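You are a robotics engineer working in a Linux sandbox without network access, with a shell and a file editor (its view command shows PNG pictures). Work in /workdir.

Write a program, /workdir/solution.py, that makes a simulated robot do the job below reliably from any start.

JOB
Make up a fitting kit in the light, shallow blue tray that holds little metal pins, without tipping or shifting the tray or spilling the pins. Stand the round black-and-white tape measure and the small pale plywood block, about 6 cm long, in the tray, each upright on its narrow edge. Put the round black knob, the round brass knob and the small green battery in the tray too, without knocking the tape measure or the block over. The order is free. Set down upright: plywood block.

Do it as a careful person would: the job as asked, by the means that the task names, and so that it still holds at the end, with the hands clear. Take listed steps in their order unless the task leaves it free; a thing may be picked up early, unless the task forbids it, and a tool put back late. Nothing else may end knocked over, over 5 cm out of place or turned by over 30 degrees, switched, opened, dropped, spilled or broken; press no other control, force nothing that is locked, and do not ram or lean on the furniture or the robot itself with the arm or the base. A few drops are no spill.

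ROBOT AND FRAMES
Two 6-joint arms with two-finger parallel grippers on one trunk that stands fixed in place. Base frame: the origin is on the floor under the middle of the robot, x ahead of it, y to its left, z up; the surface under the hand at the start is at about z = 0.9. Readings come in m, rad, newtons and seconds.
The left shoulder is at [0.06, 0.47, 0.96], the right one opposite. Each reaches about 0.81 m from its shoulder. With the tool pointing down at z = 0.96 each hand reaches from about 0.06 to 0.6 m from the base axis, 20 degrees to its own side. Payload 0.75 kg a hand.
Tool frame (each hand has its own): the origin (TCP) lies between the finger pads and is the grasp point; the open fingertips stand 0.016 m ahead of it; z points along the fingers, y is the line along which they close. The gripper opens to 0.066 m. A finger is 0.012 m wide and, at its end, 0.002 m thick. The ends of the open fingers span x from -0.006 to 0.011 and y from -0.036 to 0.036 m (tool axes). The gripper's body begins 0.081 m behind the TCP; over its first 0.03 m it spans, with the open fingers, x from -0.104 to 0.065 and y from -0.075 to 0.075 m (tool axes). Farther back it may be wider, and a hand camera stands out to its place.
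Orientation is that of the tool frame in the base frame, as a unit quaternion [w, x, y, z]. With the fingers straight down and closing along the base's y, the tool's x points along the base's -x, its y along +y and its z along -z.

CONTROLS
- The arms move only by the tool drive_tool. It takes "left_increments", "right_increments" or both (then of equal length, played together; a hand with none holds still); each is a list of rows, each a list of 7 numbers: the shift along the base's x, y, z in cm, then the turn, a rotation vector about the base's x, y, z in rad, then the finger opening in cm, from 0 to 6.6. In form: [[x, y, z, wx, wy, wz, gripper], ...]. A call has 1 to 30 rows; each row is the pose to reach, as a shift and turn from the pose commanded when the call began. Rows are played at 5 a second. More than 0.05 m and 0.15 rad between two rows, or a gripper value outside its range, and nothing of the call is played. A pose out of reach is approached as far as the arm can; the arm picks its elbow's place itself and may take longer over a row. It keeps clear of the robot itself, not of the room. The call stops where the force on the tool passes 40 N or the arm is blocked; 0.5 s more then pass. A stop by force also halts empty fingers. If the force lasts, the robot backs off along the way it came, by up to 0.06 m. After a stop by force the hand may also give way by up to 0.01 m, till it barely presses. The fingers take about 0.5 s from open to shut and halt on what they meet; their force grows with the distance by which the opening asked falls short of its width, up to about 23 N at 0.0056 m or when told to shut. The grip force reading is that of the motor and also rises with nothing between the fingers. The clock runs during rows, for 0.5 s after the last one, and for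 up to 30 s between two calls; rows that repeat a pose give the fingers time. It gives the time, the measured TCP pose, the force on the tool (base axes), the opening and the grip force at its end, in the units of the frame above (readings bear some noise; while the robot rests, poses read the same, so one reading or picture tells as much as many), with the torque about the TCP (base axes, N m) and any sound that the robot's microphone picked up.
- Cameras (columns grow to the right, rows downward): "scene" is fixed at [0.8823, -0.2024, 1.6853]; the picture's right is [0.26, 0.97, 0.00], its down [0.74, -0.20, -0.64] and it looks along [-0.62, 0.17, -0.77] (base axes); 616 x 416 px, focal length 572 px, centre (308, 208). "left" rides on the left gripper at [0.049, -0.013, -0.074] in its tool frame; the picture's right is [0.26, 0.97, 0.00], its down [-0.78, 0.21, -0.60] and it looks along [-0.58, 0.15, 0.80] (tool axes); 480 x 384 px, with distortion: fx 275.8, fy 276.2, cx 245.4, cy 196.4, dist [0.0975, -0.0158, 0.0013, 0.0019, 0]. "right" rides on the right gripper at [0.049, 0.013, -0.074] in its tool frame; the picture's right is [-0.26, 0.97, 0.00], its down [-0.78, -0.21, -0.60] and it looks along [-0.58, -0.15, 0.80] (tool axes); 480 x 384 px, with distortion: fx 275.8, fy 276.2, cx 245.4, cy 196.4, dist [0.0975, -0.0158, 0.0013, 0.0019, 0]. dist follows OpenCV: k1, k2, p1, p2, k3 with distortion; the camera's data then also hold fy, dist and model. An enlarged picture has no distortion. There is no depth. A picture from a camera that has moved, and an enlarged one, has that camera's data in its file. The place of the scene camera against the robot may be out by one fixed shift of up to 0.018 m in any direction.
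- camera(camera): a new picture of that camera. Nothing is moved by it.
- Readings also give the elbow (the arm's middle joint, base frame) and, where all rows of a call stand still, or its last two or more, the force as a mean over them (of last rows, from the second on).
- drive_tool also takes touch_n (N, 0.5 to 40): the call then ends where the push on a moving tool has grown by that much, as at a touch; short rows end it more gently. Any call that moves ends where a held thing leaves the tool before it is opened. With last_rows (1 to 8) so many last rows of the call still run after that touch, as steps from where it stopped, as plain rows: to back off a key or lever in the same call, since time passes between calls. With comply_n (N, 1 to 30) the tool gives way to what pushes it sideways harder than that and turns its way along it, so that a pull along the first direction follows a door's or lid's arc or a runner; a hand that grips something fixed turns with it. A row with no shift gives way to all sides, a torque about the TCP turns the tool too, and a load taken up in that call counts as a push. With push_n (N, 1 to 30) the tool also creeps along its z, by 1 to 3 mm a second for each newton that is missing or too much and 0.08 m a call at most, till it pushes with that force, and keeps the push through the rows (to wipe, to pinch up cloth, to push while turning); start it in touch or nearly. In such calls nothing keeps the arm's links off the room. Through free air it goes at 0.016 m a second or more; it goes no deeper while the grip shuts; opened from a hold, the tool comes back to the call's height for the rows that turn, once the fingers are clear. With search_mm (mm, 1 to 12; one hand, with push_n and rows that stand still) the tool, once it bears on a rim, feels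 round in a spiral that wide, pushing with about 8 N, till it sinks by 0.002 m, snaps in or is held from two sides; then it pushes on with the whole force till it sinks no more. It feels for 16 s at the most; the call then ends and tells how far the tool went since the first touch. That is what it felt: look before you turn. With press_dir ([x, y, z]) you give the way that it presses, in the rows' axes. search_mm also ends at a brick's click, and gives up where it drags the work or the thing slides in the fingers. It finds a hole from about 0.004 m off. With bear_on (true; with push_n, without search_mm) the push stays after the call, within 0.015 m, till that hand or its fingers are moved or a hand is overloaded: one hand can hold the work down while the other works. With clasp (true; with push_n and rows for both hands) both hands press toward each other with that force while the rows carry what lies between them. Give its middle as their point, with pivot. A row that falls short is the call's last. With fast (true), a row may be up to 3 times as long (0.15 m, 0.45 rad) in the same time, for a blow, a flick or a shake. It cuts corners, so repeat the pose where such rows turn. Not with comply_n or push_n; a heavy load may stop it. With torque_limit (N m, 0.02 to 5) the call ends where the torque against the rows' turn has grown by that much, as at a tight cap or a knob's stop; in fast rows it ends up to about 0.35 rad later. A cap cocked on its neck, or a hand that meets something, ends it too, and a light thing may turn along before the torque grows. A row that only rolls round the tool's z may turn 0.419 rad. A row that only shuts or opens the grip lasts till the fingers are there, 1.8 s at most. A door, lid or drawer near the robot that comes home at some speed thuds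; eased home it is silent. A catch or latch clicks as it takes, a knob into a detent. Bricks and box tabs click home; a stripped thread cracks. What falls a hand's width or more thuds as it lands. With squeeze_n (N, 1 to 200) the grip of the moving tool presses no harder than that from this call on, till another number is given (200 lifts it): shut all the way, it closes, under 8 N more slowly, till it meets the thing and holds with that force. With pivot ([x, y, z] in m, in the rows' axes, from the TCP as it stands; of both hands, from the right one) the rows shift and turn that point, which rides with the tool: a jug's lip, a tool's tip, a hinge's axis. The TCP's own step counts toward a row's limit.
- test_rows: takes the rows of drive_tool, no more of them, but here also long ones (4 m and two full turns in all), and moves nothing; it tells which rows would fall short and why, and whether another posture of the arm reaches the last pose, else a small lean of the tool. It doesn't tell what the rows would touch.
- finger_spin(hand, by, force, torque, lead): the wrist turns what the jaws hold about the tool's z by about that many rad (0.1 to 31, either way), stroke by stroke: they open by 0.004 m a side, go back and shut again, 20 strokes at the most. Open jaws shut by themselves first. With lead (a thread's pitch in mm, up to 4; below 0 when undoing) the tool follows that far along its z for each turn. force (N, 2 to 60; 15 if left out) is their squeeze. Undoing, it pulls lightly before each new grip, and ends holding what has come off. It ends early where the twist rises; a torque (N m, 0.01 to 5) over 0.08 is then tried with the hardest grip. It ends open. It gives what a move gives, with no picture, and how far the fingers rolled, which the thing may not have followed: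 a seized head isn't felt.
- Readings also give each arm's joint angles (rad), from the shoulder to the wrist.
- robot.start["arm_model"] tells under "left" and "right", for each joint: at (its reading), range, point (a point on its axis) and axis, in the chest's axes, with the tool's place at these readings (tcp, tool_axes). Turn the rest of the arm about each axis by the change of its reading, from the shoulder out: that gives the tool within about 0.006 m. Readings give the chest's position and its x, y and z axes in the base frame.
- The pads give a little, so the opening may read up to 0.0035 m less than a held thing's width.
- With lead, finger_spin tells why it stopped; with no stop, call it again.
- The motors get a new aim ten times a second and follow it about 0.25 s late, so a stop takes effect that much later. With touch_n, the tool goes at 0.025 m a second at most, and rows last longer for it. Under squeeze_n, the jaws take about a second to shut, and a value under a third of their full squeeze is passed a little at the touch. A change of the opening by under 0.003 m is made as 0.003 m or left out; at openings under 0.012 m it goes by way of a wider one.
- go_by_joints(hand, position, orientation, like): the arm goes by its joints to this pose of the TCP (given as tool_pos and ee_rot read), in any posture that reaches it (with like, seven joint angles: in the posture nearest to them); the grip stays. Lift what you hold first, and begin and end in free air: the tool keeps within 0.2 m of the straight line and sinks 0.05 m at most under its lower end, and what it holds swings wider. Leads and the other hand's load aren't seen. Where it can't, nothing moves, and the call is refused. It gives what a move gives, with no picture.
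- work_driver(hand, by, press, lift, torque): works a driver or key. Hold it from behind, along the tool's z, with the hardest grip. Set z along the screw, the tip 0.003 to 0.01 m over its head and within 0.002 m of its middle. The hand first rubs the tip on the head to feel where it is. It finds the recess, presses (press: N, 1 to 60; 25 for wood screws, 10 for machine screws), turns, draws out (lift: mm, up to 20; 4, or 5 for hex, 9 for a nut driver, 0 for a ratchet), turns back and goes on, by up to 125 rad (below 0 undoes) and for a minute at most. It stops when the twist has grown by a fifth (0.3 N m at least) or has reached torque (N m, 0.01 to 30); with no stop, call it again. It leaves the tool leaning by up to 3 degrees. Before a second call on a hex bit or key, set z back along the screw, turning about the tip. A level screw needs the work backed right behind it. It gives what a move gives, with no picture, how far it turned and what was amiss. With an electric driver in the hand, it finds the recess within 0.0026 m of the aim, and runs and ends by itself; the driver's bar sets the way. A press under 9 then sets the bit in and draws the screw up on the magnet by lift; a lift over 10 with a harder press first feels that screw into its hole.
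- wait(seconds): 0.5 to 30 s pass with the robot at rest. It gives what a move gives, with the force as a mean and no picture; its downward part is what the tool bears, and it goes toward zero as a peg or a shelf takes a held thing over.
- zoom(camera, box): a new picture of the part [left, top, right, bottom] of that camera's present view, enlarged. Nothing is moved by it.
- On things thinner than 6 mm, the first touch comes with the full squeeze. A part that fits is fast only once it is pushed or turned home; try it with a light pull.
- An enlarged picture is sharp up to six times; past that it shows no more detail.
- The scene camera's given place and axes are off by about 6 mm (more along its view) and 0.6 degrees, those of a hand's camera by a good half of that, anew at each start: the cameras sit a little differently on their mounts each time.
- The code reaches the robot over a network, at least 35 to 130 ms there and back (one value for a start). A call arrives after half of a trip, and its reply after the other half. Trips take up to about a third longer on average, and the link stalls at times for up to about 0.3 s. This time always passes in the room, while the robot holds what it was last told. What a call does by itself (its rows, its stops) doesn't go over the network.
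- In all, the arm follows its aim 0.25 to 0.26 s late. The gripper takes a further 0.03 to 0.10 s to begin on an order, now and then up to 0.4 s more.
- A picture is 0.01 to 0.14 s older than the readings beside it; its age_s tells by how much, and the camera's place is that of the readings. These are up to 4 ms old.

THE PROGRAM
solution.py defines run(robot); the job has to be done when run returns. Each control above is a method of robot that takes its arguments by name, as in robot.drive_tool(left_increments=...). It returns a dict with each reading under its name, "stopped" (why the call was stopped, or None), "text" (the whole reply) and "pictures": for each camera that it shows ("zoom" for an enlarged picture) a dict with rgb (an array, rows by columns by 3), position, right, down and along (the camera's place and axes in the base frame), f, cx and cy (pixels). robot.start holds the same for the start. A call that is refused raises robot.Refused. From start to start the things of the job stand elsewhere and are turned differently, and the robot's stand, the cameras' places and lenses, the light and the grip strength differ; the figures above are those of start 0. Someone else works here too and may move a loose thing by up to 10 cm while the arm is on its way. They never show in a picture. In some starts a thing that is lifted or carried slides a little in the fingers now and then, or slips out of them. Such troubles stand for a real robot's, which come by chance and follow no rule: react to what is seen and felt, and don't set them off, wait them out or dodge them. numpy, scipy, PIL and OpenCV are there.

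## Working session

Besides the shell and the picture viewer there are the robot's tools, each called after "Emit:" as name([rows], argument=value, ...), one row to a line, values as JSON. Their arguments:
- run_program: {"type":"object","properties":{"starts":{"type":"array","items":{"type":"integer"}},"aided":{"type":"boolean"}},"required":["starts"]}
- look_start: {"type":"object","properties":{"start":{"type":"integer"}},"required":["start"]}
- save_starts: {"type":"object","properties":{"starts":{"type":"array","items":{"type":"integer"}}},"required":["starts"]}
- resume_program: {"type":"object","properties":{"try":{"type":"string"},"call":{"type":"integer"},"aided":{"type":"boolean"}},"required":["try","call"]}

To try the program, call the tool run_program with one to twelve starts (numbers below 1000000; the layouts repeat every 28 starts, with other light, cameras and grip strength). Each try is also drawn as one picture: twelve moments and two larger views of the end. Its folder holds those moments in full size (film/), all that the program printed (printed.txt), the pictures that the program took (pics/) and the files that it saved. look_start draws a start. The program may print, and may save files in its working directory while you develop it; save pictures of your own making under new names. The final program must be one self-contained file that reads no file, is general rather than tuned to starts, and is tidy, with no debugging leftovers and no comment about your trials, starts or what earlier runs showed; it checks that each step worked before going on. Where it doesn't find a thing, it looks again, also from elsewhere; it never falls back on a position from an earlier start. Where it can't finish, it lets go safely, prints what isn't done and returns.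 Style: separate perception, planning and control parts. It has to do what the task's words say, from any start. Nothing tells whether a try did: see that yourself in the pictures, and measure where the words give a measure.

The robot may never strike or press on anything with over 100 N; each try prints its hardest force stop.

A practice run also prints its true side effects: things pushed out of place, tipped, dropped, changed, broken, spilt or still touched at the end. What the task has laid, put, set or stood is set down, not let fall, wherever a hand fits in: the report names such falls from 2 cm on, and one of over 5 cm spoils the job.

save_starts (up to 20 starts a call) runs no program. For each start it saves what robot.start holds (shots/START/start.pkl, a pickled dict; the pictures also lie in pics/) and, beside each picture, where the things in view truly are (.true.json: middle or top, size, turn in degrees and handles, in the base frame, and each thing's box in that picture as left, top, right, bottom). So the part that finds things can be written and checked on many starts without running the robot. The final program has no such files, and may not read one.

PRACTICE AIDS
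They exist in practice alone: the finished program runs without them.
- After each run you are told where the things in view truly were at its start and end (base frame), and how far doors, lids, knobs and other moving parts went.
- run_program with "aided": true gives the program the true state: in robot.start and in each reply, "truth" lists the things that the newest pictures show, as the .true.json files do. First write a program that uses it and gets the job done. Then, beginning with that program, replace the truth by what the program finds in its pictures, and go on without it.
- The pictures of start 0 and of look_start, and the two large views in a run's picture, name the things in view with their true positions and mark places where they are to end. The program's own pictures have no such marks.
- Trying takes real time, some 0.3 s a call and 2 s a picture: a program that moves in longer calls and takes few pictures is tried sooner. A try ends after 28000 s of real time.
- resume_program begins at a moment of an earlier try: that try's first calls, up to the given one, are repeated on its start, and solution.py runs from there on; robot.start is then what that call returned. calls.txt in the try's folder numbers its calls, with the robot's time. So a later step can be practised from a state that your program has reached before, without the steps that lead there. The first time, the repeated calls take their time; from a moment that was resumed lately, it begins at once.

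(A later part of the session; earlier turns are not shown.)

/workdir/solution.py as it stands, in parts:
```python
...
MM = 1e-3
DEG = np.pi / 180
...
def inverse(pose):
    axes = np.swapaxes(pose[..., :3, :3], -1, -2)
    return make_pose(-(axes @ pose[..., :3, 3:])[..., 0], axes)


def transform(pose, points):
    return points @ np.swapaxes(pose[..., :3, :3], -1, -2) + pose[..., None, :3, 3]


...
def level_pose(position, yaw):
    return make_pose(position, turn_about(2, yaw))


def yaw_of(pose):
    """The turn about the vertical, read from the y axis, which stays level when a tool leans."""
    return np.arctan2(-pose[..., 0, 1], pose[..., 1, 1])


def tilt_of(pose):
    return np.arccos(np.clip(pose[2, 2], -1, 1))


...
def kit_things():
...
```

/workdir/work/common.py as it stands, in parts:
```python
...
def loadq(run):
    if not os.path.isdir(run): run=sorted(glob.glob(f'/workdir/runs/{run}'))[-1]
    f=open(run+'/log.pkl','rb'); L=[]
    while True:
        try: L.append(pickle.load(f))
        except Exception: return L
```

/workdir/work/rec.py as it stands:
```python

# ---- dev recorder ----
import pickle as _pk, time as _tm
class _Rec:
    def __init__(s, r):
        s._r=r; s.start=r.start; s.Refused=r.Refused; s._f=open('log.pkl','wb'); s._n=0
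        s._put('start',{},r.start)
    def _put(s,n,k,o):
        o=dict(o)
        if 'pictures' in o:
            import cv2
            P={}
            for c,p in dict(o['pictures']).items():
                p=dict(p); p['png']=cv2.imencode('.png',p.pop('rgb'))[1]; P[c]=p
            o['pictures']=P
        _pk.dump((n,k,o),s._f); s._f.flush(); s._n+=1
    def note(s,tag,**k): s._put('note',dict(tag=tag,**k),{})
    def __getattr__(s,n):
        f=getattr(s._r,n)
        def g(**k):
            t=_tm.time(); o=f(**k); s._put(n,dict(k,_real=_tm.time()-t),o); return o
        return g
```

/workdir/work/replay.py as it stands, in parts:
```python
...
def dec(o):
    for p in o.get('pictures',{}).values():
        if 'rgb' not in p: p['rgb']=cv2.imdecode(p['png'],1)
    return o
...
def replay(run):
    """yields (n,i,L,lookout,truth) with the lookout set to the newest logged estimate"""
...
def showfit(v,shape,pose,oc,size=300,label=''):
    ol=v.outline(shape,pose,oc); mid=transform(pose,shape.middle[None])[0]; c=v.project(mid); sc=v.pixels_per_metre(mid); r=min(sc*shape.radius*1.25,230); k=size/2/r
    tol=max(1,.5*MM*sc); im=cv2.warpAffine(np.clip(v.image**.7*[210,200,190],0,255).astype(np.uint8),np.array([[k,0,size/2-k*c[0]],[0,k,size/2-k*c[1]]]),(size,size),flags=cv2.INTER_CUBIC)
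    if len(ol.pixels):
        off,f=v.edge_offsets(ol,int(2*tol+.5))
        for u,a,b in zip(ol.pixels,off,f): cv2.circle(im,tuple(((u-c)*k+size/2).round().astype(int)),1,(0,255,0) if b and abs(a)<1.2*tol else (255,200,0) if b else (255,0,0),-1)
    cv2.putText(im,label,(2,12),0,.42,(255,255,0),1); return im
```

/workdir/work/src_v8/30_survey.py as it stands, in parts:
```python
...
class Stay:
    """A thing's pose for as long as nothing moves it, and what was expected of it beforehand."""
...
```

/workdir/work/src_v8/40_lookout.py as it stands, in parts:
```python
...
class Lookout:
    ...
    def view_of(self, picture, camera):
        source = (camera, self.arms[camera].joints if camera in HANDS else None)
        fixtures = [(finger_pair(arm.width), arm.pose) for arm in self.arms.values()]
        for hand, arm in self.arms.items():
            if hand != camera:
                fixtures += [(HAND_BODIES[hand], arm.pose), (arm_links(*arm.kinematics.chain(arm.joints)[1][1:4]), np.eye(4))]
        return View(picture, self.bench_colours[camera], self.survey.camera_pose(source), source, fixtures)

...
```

Emit:
run_program(starts=[317,320,326,328], aided=true)

```text
start 317: the program ran to its end; ended at 219 s after 131 calls; force stops 0; side effects: tape measure tipped; picture: runs/032_start317/film.png
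truly, at the start (base frame, m): tape measure middle [0.391, -0.246, 0.933], turned 101.0 degrees; hardware tray top [0.509, 0.053, 0.903], turned -97.0 degrees; plywood sample middle [0.393, 0.18, 0.925], turned -17.0 degrees; fresh battery middle [0.418, 0.311, 0.908], turned 75.0 degrees; hardware tray middle [0.509, 0.053, 0.917], turned -95.0 degrees; black knob middle [0.332, -0.159, 0.916], turned -42.0 degrees; cabinet knob middle [0.477, -0.33, 0.916], turned -177.0 degrees; shelf pin middle [0.472, 0.099, 0.906], turned -102.0 degrees; shelf pin middle [0.467, 0.064, 0.906], turned -82.0 degrees; shelf pin middle [0.476, 0.133, 0.906], turned -120.0 degrees; shelf pin middle [0.463, 0.03, 0.906], turned -79.0 degrees; shelf pin middle [0.458, -0.004, 0.906], turned -69.0 degrees; shelf pin middle [0.499, 0.095, 0.906], turned -123.0 degrees; shelf pin middle [0.495, 0.061, 0.906], turned -72.0 degrees; shelf pin middle [0.504, 0.129, 0.906], turned -98.0 degrees; shelf pin middle [0.49, 0.026, 0.906], turned -72.0 degrees
truly, at the end (base frame, m): tape measure middle [0.349, -0.131, 0.932], turned -70.0 degrees; hardware tray top [0.509, 0.053, 0.903], turned -97.0 degrees; plywood sample middle [0.393, 0.18, 0.925], turned -17.0 degrees; fresh battery middle [0.418, 0.311, 0.908], turned 75.0 degrees; hardware tray middle [0.509, 0.053, 0.917], turned -95.0 degrees; black knob middle [0.32, -0.165, 0.916], turned -38.0 degrees; cabinet knob middle [0.477, -0.33, 0.916], turned -177.0 degrees; face frame rail middle [0.46, -0.625, 0.909], turned -90.0 degrees; face frame rail middle [0.46, -0.7, 0.909], turned -90.0 degrees; bored cabinet door middle [0.64, 0.4, 0.909], turned -90.0 degrees
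truly, parts that move: wood screw slides from 0 (shut) to 14 (open) mm: 0 at the start, 0 to 0 on the way, 0 at the end
dropped ([0.349, -0.131, 0.932], 55)
no move ([0.349, -0.131, 0.932], 55)
Not done: tape measure, plywood block, battery, brass knob, black knob.
real 364 cpu 69

start 320: the program ran to its end; ended at 423 s after 313 calls; force stops 0; side effects: none; picture: runs/032_start320/film.png
truly, at the start (base frame, m): tape measure middle [0.48, -0.188, 0.933], turned -100.0 degrees; hardware tray top [0.365, 0.028, 0.903], turned -171.0 degrees; plywood sample middle [0.472, 0.208, 0.925], turned 15.0 degrees; fresh battery middle [0.381, 0.369, 0.908], turned 180.0 degrees; hardware tray middle [0.365, 0.028, 0.917], turned -169.0 degrees; black knob middle [0.502, -0.092, 0.916], turned -46.0 degrees; cabinet knob middle [0.454, -0.283, 0.916], turned 50.0 degrees; shelf pin middle [0.296, 0.061, 0.906], turned -143.0 degrees; shelf pin middle [0.33, 0.066, 0.906], turned -153.0 degrees; shelf pin middle [0.3, 0.033, 0.906], turned -170.0 degrees; shelf pin middle [0.334, 0.039, 0.906], turned -146.0 degrees; shelf pin middle [0.364, 0.071, 0.906], turned -156.0 degrees; shelf pin middle [0.368, 0.044, 0.906], turned -146.0 degrees; shelf pin middle [0.398, 0.076, 0.906], turned -176.0 degrees; shelf pin middle [0.403, 0.049, 0.906], turned 163.0 degrees; shelf pin middle [0.407, 0.021, 0.906], turned -175.0 degrees
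truly, at the end (base frame, m): tape measure middle [0.334, 0.003, 0.937], turned -171.0 degrees; hardware tray top [0.365, 0.028, 0.903], turned -171.0 degrees; plywood sample middle [0.472, 0.208, 0.925], turned 15.0 degrees; fresh battery middle [0.381, 0.369, 0.908], turned 180.0 degrees; hardware tray middle [0.365, 0.028, 0.917], turned -169.0 degrees; black knob middle [0.502, -0.092, 0.916], turned -46.0 degrees; cabinet knob middle [0.454, -0.283, 0.916], turned 50.0 degrees; face frame rail middle [0.46, -0.675, 0.909], turned -90.0 degrees; small drawer front middle [0.4, 0.74, 0.909], turned 180.0 degrees; face frame rail middle [0.46, -0.75, 0.909], turned -90.0 degrees; wood screw middle [0.597, -0.46, 0.927], slid to 0.0 (shut 0.0, open 0.014); oak block middle [0.62, 0.74, 0.932], turned -180.0 degrees; wood screw middle [0.595, -0.34, 0.927], slid to 0.0 (shut 0.0, open 0.014); drawer side middle [0.595, -0.34, 0.913], turned 91.0 degrees
truly, parts that move: wood screw slides from 0 (shut) to 14 (open) mm: 0 at the start, 0 to 0 on the way, 0 at the end
dropped ([0.426, -0.156, 0.916], 90)
Setback: the right arm was stopped (stopped in row 9 (right hand): the held thing left the tool; the commanded pose is now the measured one).
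tip right lean 40 ([0.426, -0.156, 0.916], 90) -> ([0.407, -0.132, 0.916], 90)
tip right lean 40 ([0.407, -0.132, 0.916], 90) -> ([0.38, -0.103, 0.933], 1)
Setback: the right arm has no clear way.
dropped ([0.338, -0.143, 0.916], 90)
tip right lean 30 ([0.338, -0.143, 0.916], 90) -> ([0.373, -0.116, 0.933], 1)
Not done: plywood block, battery, brass knob, black knob.
real 643 cpu 61

start 326: the program ran to its end; ended at 827 s after 221 calls; force stops 0; side effects: tape measure tipped; picture: runs/032_start326/film.png
truly, at the start (base frame, m): tape measure middle [0.436, -0.166, 0.933], turned -118.0 degrees; hardware tray top [0.466, 0.0, 0.903], turned 9.0 degrees; plywood sample middle [0.516, 0.144, 0.925], turned 28.0 degrees; fresh battery middle [0.405, 0.259, 0.908], turned -7.0 degrees; hardware tray middle [0.466, 0.0, 0.917], turned 11.0 degrees; black knob middle [0.311, -0.228, 0.916], turned -74.0 degrees; cabinet knob middle [0.371, -0.336, 0.916], turned 143.0 degrees; shelf pin middle [0.39, 0.001, 0.906], turned 7.0 degrees; shelf pin middle [0.394, -0.026, 0.906], turned 8.0 degrees; shelf pin middle [0.399, -0.054, 0.906], turned -13.0 degrees; shelf pin middle [0.424, 0.007, 0.906], turned 6.0 degrees; shelf pin middle [0.429, -0.021, 0.906], turned -17.0 degrees; shelf pin middle [0.433, -0.049, 0.906], turned 4.0 degrees; shelf pin middle [0.463, -0.016, 0.906], turned 35.0 degrees; shelf pin middle [0.467, -0.043, 0.906], turned 25.0 degrees; shelf pin middle [0.497, -0.01, 0.906], turned 35.0 degrees
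truly, at the end (base frame, m): tape measure middle [0.407, -0.2, 0.934], turned -134.0 degrees; hardware tray top [0.465, 0.0, 0.903], turned 9.0 degrees; plywood sample middle [0.516, 0.144, 0.925], turned 28.0 degrees; fresh battery middle [0.405, 0.259, 0.908], turned -7.0 degrees; hardware tray middle [0.465, 0.0, 0.917], turned 11.0 degrees; black knob middle [0.311, -0.228, 0.916], turned -74.0 degrees; cabinet knob middle [0.371, -0.336, 0.916], turned 143.0 degrees; small drawer front middle [0.4, 0.74, 0.909], turned 180.0 degrees; face frame rail middle [0.46, -0.675, 0.909], turned -90.0 degrees; face frame rail middle [0.46, -0.75, 0.909], turned -90.0 degrees; wood screw middle [0.597, -0.46, 0.927], slid to 0.0 (shut 0.0, open 0.014); oak block middle [0.62, 0.74, 0.932], turned -180.0 degrees; drawer side middle [0.595, -0.34, 0.913], turned 91.0 degrees
truly, parts that move: wood screw slides from 0 (shut) to 14 (open) mm: 0 at the start, 0 to 0 on the way, 0 at the end; digital caliper jaw slides from 0 (shut) to 130 (open) mm: 28 at the start, 28 to 28 on the way, 28 at the end; vice jaw slides from 0 (shut) to 50 (open) mm: 0 at the start, 0 to 0 on the way, 0 at the end; orbital sander switch turns from 0 (shut) to 50 (open) degrees: -0 at the start, -0 to -0 on the way, -0 at the end; pocket hole jig clamp turns from 0 (shut) to 80 (open) degrees: 80 at the start, 80 to 80 on the way, 80 at the end
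Setback: the right arm has no clear way.
dropped ([0.407, -0.2, 0.934], 103)
no move ([0.407, -0.2, 0.934], 103)
Not done: tape measure, plywood block, battery, brass knob, black knob.
real 1377 cpu 476

start 328: the program ran to its end; ended at 880 s after 570 calls; force stops 0; side effects: tape measure tipped; hardware tray was pushed out of place; picture: runs/032_start328/film.png
truly, at the start (base frame, m): tape measure middle [0.515, -0.068, 0.933], turned -166.0 degrees; hardware tray top [0.411, 0.109, 0.903], turned 15.0 degrees; plywood sample middle [0.413, 0.288, 0.925], turned -118.0 degrees; fresh battery middle [0.517, 0.404, 0.908], turned -128.0 degrees; hardware tray middle [0.411, 0.109, 0.917], turned 17.0 degrees; black knob middle [0.338, -0.106, 0.916], turned 164.0 degrees; cabinet knob middle [0.499, -0.279, 0.916], turned 76.0 degrees; shelf pin middle [0.335, 0.102, 0.906], turned 13.0 degrees; shelf pin middle [0.369, 0.111, 0.906], turned 12.0 degrees; shelf pin middle [0.35, 0.048, 0.906], turned -7.0 degrees; shelf pin middle [0.343, 0.075, 0.906], turned 15.0 degrees; shelf pin middle [0.376, 0.084, 0.906], turned -10.0 degrees; shelf pin middle [0.384, 0.057, 0.906], turned 11.0 degrees; shelf pin middle [0.443, 0.102, 0.906], turned 41.0 degrees; shelf pin middle [0.476, 0.111, 0.906], turned 17.0 degrees; shelf pin middle [0.483, 0.084, 0.906], turned 43.0 degrees
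truly, at the end (base frame, m): tape measure middle [0.338, 0.072, 0.916], turned -144.0 degrees; hardware tray top [0.402, 0.183, 0.903], turned -9.0 degrees; plywood sample middle [0.413, 0.288, 0.925], turned -118.0 degrees; fresh battery middle [0.517, 0.404, 0.908], turned -128.0 degrees; hardware tray middle [0.402, 0.183, 0.917], turned -7.0 degrees; black knob middle [0.338, -0.106, 0.916], turned 164.0 degrees; cabinet knob middle [0.499, -0.279, 0.916], turned 76.0 degrees; face frame rail middle [0.51, -0.625, 0.909], turned -90.0 degrees; face frame rail middle [0.51, -0.7, 0.909], turned -90.0 degrees; wood screw middle [0.647, -0.41, 0.927], slid to 0.0 (shut 0.0, open 0.014)
truly, parts that move: wood screw slides from 0 (shut) to 14 (open) mm: 0 at the start, 0 to 0 on the way, 0 at the end
dropped ([0.434, -0.119, 0.916], 90)
Setback: the tape measure slipped out of the fingers.
tip right lean 35 ([0.434, -0.119, 0.916], 90) -> ([0.427, -0.059, 0.916], 90)
tip right lean 40 ([0.427, -0.059, 0.916], 90) -> ([0.419, -0.049, 0.916], 90)
tip right lean 40 ([0.419, -0.049, 0.916], 90) -> ([0.411, -0.036, 0.916], 90)
tip right lean 40 ([0.411, -0.036, 0.916], 90) -> ([0.402, -0.023, 0.916], 90)
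Setback: the tape measure slipped out of the fingers.
tip right lean 40 ([0.402, -0.023, 0.916], 90) -> ([0.396, -0.012, 0.916], 90)
tip right lean 40 ([0.396, -0.012, 0.916], 90) -> ([0.387, 0.001, 0.916], 90)
tip right lean 40 ([0.387, 0.001, 0.916], 90) -> ([0.378, 0.013, 0.916], 90)
tip right lean 40 ([0.378, 0.013, 0.916], 90) -> ([0.37, 0.023, 0.916], 90)
tip right lean 40 ([0.37, 0.023, 0.916], 90) -> ([0.361, 0.035, 0.916], 90)
tip right lean 40 ([0.361, 0.035, 0.916], 90) -> ([0.352, 0.048, 0.916], 90)
tip right lean 40 ([0.352, 0.048, 0.916], 90) -> ([0.343, 0.061, 0.916], 90)
tip right lean 40 ([0.343, 0.061, 0.916], 90) -> ([0.344, 0.061, 0.916], 90)
tip right lean 40 ([0.344, 0.061, 0.916], 90) -> ([0.338, 0.072, 0.916], 90)
no move ([0.338, 0.072, 0.916], 90)
Not done: tape measure, plywood block, battery, brass knob, black knob.
real 1306 cpu 119
```

```bash
cd /workdir && cat work/src_v8/*.py > solution.py; cd work && cat > r10.py <<'E'
from replay import *
from PIL import Image
sh=kit_things()[0].stances
for run in sys.argv[2:]:
    L=loadq('../runs/'+run); n=-1; on=False; c=0
    for name,k,o in L:
        n+=name!='note'
        for t in o.get('truth',[]):
            if t['name']=='tape measure': T=t
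        if name=='note' and k['tag']=='track': E=k['est']['tape measure']
        if name=='note' and k['tag']=='search' and k['name']=='tape measure': E=k['est']
        if name=='drive_tool' and k.get('squeeze_n',200)<100:
            c+=1; on=c<=int(sys.argv[1]); h=[q for q in k if 'incre' in q][0].split('_')[0]
            if on: print('\n',run,n,'stance',E[0],'est',E[1][:3,3]*1000,round(yaw_of(E[1])/DEG),'tilt',round(tilt_of(E[1])/DEG),'true',T['centre'],T['yaw']); U=level_pose([*T['centre'][:2],.9],T['yaw']*DEG)@sh[E[0]].upright
        if name=='drive_tool' and k.get('squeeze_n')==200: on=False
        if name=='drive_tool': last=o
        if on and name=='note' and k['tag']=='confirm': print(k['cam'],k['ok'],end=' ')
        if on and name=='note' and k['tag']=='move':
            P=k['pose']; tip=transform(P,np.array([[-1.5 if P[2,0]<0 else 8.5,0,16]])*MM); q=transform(inverse(U),tip)[0]*1000
            print('(%.0f %.0f h%.0f w%.1f)'%(q[0],q[2],tip[0,2]*1000-900,last[h+'_width']*1000),end=' ')
        if on and name=='note' and k['tag']=='open' and k['to']==0: print('shut w%.1f f%.0f'%(k['width']*1000,last[h+'_gripper_force']),end=' ')
E
python r10.py 4 032_start320 032_start328
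```

```text
 032_start320 108 stance 2 est [ 428.3 -159.2  899.2] -139 tilt 1 true [0.426, -0.156, 0.916] -139.0
(-1 64 h98 w65.6) scene None right True (-1 60 h33 w65.6) (-2 60 h9 w65.6) (-2 40 h8 w66.0) shut w65.6 f10 (-2 39 h39 w64.9) 
 032_start320 142 stance 2 est [ 410.6 -134.3  899.5] -136 tilt 1 true [0.407, -0.132, 0.916] -135.0
(-0 65 h99 w66.0) scene None right True (-2 61 h35 w66.0) (-1 62 h10 w66.0) (-3 61 h10 w66.0) (-3 41 h10 w66.0) shut w65.6 f10 (-2 41 h40 w64.9) (-3 27 h42 w64.7) 
 032_start320 222 stance 1 est [ 340.9 -144.1  898.4] -45 tilt 4 true [0.338, -0.143, 0.916] -46.0
(4 59 h98 w65.6) scene True right True (3 60 h39 w65.6) (2 58 h14 w65.6) (3 37 h11 w65.8) shut w65.3 f10 (3 37 h43 w64.7) (3 23 h45 w64.7) Traceback (most recent call last):
  File "/workdir/work/r10.py", line 10, in <module>
    if name=='note' and k['tag']=='track': E=k['est']['tape measure']
                                             ~~~~~~~~^^^^^^^^^^^^^^^^
KeyError: 'tape measure'
```

```bash
cd /workdir/work && sed -i "s/E=k\['est'\]\['tape measure'\]/E=k['est'].get('tape measure')/" r10.py && python r10.py 5 032_start328; python - <<'E'
from replay import *
from PIL import Image
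ims=[]; c=0; sh=kit_things()[0].stances
for n,i,L,lk,T in replay('../runs/032_start328'):
    name,k,o=L[i]
    if name=='note' and k['tag']=='search' and k['name']=='tape measure' and k['est']: t=lk.by['tape measure']; t.shape=t.stances[k['est'][0]]; t.stay=Stay(k['est'][1],k['est'][1],None,True)
    if name=='drive_tool' and k.get('squeeze_n',200)<100: c=1
    if name=='camera' and c:
        c=0; t=lk.by['tape measure']; v=lk.view_of(dec(o)['pictures'][k['camera']],k['camera']); ims.append(showfit(v,t.shape,t.pose,[],330,str(n)))
        if len(ims)==4: break
Image.fromarray(np.hstack(ims)).save('a.png')
E
```

```text
 032_start328 105 stance 2 est [ 436.1 -121.2  896.1] -145 tilt 1 true [0.434, -0.119, 0.916] -145.0
(-1 64 h99 w65.5) scene True right True (-0 66 h35 w65.5) (-2 63 h38 w65.5) (0 64 h34 w65.5) (-1 64 h11 w65.5) (-1 41 h9 w65.5) shut w0.0 f22 
 032_start328 134 stance 2 est [430.6 -59.5 898.6] -148 tilt 1 true [0.427, -0.059, 0.916] -147.0
(-2 63 h98 w65.9) scene True right True (-1 65 h35 w65.9) (-0 65 h34 w65.9) (-0 64 h37 w65.9) (-2 64 h10 w65.9) (-0 42 h10 w65.9) shut w65.5 f10 (-1 42 h39 w65.4) (-1 30 h41 w64.8) 
 032_start328 165 stance 2 est [422.7 -49.1 898.7] -150 tilt 1 true [0.419, -0.049, 0.916] -149.0
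(-3 60 h102 w65.9) scene True right True (-1 62 h35 w65.9) (-0 64 h35 w65.9) (-0 64 h10 w65.9) (-2 41 h13 w65.9) shut w65.5 f10 (-0 42 h37 w65.4) (-1 27 h40 w65.4) 
 032_start328 197 stance 2 est [414.2 -35.  899.1] -151 tilt 1 true [0.411, -0.036, 0.916] -150.0
(-4 60 h98 w65.9) scene True right True (-0 61 h36 w65.9) (-1 63 h34 w65.9) (-1 63 h9 w65.9) (-3 41 h12 w65.9) shut w65.5 f9 (-1 41 h37 w65.4) (-1 28 h41 w65.4) 
 032_start328 231 stance 2 est [405.1 -22.5 899.1] -148 tilt 2 true [0.402, -0.023, 0.916] -149.0
(-4 60 h99 w65.9) scene True right True (-2 61 h35 w65.9) (-1 63 h35 w65.9) (-1 62 h13 w65.9) (-2 42 h13 w65.9) shut w65.5 f10 (-0 41 h45 w10.3) 
```

View /workdir/work/a.png

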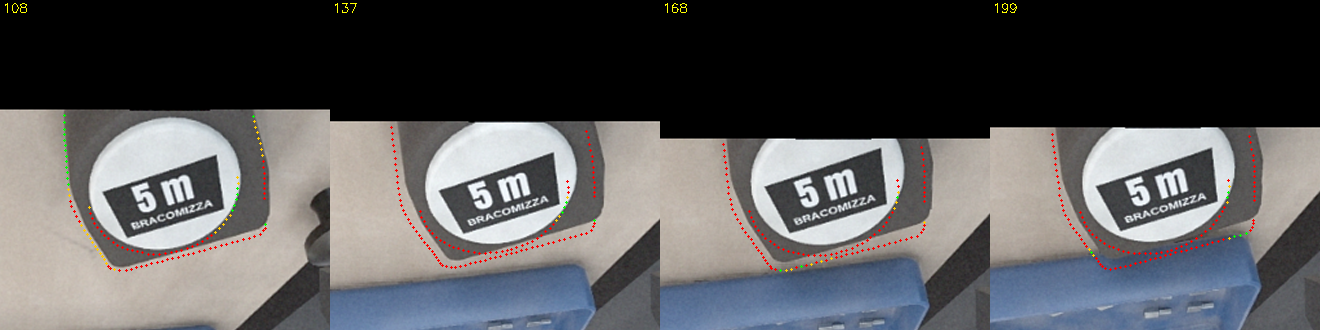

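```bash
cd /workdir && ls src work | head -150 && cat build.sh && wc -l src/*.py work/src_v8/*.py && diff -r src work/src_v8
```

```text
src:
00_head.py
10_shapes.py
20_view.py
30_survey.py
40_lookout.py
50_plan.py
60_arm.py
70_job.py

work:
a.png
ana.py
arm0.py
b.png
b.txt
c.png
carve.py
common.py
crowd.py
ctl.py
d1.py
d2.pkl
d2.py
d3.pkl
d3.py
d4.py
d5.py
d6.py
dev.py
drop.py
ds
ds.py
e1.py
e2.py
e3.py
e30.py
e31.py
e32.py
e33.py
e34.py
e4.py
e5.py
e6.py
e7.py
e8.py
e9.py
ed.py
err.pkl
err1.py
err2.py
err3.py
err4.py
err5.py
ex1.py
ex2.py
ex3.py
ex4.py
f1.py
f2.py
f3.py
final_v1.py
final_v2.py
final_v3.py
final_v4.py
fingerfit.py
first.py
g1.py
grips.py
kin.py
lag.pkl
lagfit.py
lean.py
lib.py
loads.py
m0.png
m1.png
m2.png
mkds.py
mkviews.py
nip1.py
nip2.py
nip3.py
nip4.py
o1.txt
o2.txt
p.png
p1.png
pics.py
pinmap.pkl
pins.png
plantest.py
pm.py
pnp.py
pt2.py
pt3.py
pt4.py
pt5.py
pt6.py
pt7.py
pt8.py
q1.py
q2.py
q3.py
q4.py
q5.py
q6.pkl
q6.py
q7.py
q8.py
q9.py
r1.py
r10.py
r2.py
r3.py
r4.py
r5.py
r6.py
r7.py
r8.py
r9.py
rec.py
replay.py
res144.py
s1.py
s2.py
s3.py
s4.py
s5.py
s6.py
s6a.pkl
s6b.pkl
s7.py
sag.py
shapefit.py
shapefit2.py
shapefit3.py
shapefit4.py
sheet.py
slides.py
src_v1
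src_v2
src_v3
src_v4
src_v5
src_v6
src_v7
src_v8
summ.py
t1.py
#!/bin/sh
cd /workdir
if [ "$1" = final ]; then cat src/*.py > solution.py; else cat src/*.py work/rec.py work/dev.py $1 > solution.py; fi
python -m py_compile solution.py; wc -l solution.py
   195 src/00_head.py
   232 src/10_shapes.py
   299 src/20_view.py
   133 src/30_survey.py
   313 src/40_lookout.py
   467 src/50_plan.py
   169 src/60_arm.py
   233 src/70_job.py
   194 work/src_v8/00_head.py
   232 work/src_v8/10_shapes.py
   299 work/src_v8/20_view.py
   133 work/src_v8/30_survey.py
   313 work/src_v8/40_lookout.py
   436 work/src_v8/50_plan.py
   166 work/src_v8/60_arm.py
   204 work/src_v8/70_job.py
  4018 total
diff -r src/00_head.py work/src_v8/00_head.py
13d12
< from itertools import product
diff -r src/50_plan.py work/src_v8/50_plan.py
17d16
< NIP = np.array([-0.5, 0, 46]) * MM  # where the tape measure is as wide as the open fingers
188,200d186
< @dataclass(eq=False)
< class Tipping:
<     """Standing a thing up where it lies. The tool's way, in the thing's frame, leads from before its round top
<     onto that, then up, and on till the thing is over its base."""
<     thing: Thing
<     hand: str
<     way: np.ndarray
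< 
<     @property
<     def poses(self):
<         return resting_pose(self.thing) @ self.way
< 
< 
409,426d394
<     def tipping_up(self, thing):
<         """Lying flat, the tape measure is too wide to grip. But nipped between the fingertips near its round top,
<         it swings onto its base as they rise."""
<         upright, inside = resting_pose(thing) @ thing.shape.upright, self.lookout.over_tray(thing, thing.pose)
<         nip = transform(upright, NIP[None])[0] - 4 * MM * UP
<         ahead = level_pose(nip, bearing(-upright[:3, 2]))
<         rise = BENCH_Z + FLOOR_HEIGHT * inside + NIP[2] - nip[2]
<         way = ahead @ make_pose(np.array([[-14 * MM, 0, 0], [8 * MM, 0, 0], [8 * MM, 0, rise], [22 * MM, 0, rise]]))
<         options = []
<         for hand, (side, lean) in product(HANDS, grid([-1, 1], LEANS[LEANS >= 0])):
<             axes = tool_axes(np.pi * (side < 0), side * lean)
<             pose = make_pose(-axes @ [3.5 - 5 * side, 0, 16] * MM, axes)
<             grip = Grip(hand, thing.shape, pose, transform(pose, hand_points(hand, FULL_OPENING)), FULL_OPENING, 6 * (lean - 40 * DEG) ** 2)
<             cost = grip.cost + self.hand_cost(grip, way, inside, self.lookout.resting(thing)).max()
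<             options.append((cost, Tipping(thing, hand, inverse(resting_pose(thing)) @ way @ pose)))
<         cost, tipping = min(options, key=lambda option: option[0])
<         return tipping if cost < NO_GO else None
< 
433c401
<     def next_move(self, things, placed):
---
>     def next_transfer(self, things, placed):
435a404
>         things, placed = ([thing for thing in group if grips_on(thing.shape)] for group in (things, placed))
438,440c407,409
<             if move := self.standing_up(thing) if grips_on(thing.shape) else self.tipping_up(thing):
<                 return move
<         things, placed = ([thing for thing in group if grips_on(thing.shape) and thing not in fallen] for group in (things, placed))
---
>             if transfer := self.standing_up(thing):
>                 return transfer
>         things = [thing for thing in things if thing not in fallen]
diff -r src/60_arm.py work/src_v8/60_arm.py
62c62
<     def drive(self, aims, **options):
---
>     def drive(self, aims):
74c74
<                 reply = self.robot.drive_tool(**{f"{self.hand}_increments": rows}, **options)
---
>                 reply = self.robot.drive_tool(**{f"{self.hand}_increments": rows})
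161,163d160
< 
<     def limit_squeeze(self, newtons):
<         self.drive([self.aim], squeeze_n=newtons)
diff -r src/70_job.py work/src_v8/70_job.py
9d8
< LIGHT_SQUEEZE, FULL_SQUEEZE = 11, 200
93,97d91
<     def check_on(self, thing, arm):
<         """A last close look before the fingers go down."""
<         if not self.lookout.track(thing, self.lookout.hand_view(arm.hand), closely=True):
<             raise Setback(f"the {thing.name} is no longer where it was")
< 
104c98,99
<         self.check_on(thing, arm)
---
>         if not self.lookout.track(thing, self.lookout.hand_view(arm.hand), closely=True):
>             raise Setback(f"the {thing.name} is no longer where it was")
177,200d171
<     def tip_up(self, tipping):
<         """The nip is light, so that the fingertips act as a hinge."""
<         thing, arm = tipping.thing, self.arms[tipping.hand]
<         arm.limit_squeeze(LIGHT_SQUEEZE)
<         with carrying_on():
<             self.travel(arm, shifted(tipping.poses[0], HOVER * UP))
<             self.check_on(thing, arm)
<             before, pushed_on, *swing = tipping.poses
<             arm.settle(shifted(before, 25 * MM * UP))
<             if not arm.descend(before, TOUCH_SPEED, 6 * MM):
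<                 raise Setback(f"the fingers met something on their way to the {thing.name}")
<             arm.settle(before)
<             thing.stay.confirmed = False
<             arm.go(pushed_on, TOUCH_SPEED, learn=False)
<             arm.set_opening(0)
<             for pose in swing:
<                 if arm.width < FULL_OPENING - 10 * MM:
<                     raise Setback(f"the {thing.name} slipped out of the fingers")
<                 arm.go(pose, TOUCH_SPEED, learn=False)
<         arm.let_go(FULL_OPENING)
<         arm.limit_squeeze(FULL_SQUEEZE)
<         arm.go(shifted(arm.pose, 35 * MM * UP), CLOSE_SPEED)
<         self.park(arm)
< 
221,222c192,193
<             move = self.planner.next_move([thing for thing in tries if tries[thing] and thing not in placed], placed)
<             if move is None:
---
>             transfer = self.planner.next_transfer([thing for thing in tries if tries[thing] and thing not in placed], placed)
>             if transfer is None:
224,225c195,196
<             tries[move.thing] -= 1
<             (self.tip_up if isinstance(move, Tipping) else self.carry_out)(move)
---
>             tries[transfer.thing] -= 1
>             self.carry_out(transfer)
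```

```bash
cd /workdir && cp -r src work/src_v9_tipping && cat work/src_v8/*.py > solution.py && python -m py_compile solution.py && wc -l solution.py && cp solution.py work/final_v8.py && cat work/unused.py | head -30 && (cd work && python unused.py)
```

```text
1977 solution.py
import ast,re,collections
s=open('/workdir/solution.py').read(); t=ast.parse(s)
words=collections.Counter(re.findall(r'[A-Za-z_]\w*',s))
for n in ast.walk(t):
    if isinstance(n,(ast.FunctionDef,ast.ClassDef)) and words[n.name]<2: print('def',n.name)
    if isinstance(n,ast.Name) and isinstance(n.ctx,ast.Store) and words[n.id]<2: print('var',n.id,n.lineno)
    if isinstance(n,ast.Attribute) and isinstance(n.ctx,ast.Store) and words[n.attr]<2: print('attr',n.attr)
    if isinstance(n,ast.alias) and words[(n.asname or n.name)]<2: print('imp',n.name)
    if isinstance(n,ast.FunctionDef):
        st={x.id for x in ast.walk(n) if isinstance(x,ast.Name) and isinstance(x.ctx,ast.Store)}|{a.arg for a in n.args.args}
        ld={x.id for x in ast.walk(n) if isinstance(x,ast.Name) and isinstance(x.ctx,ast.Load)}
        u=st-ld-{'_','self'}
        if u: print('local',n.name,u)
loads={x.attr for x in ast.walk(t) if isinstance(x,ast.Attribute) and isinstance(x.ctx,ast.Load)}|{x.id for x in ast.walk(t) if isinstance(x,ast.Name) and isinstance(x.ctx,ast.Load)}
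for n in ast.walk(t):
    if isinstance(n,ast.FunctionDef) and n.name not in loads and not n.name.startswith('__'): print('never loaded',n.name)
    if isinstance(n,ast.Attribute) and isinstance(n.ctx,ast.Store) and n.attr not in loads: print('attr never loaded',n.attr)
print(max(map(len,s.splitlines())))
never loaded run
142
```

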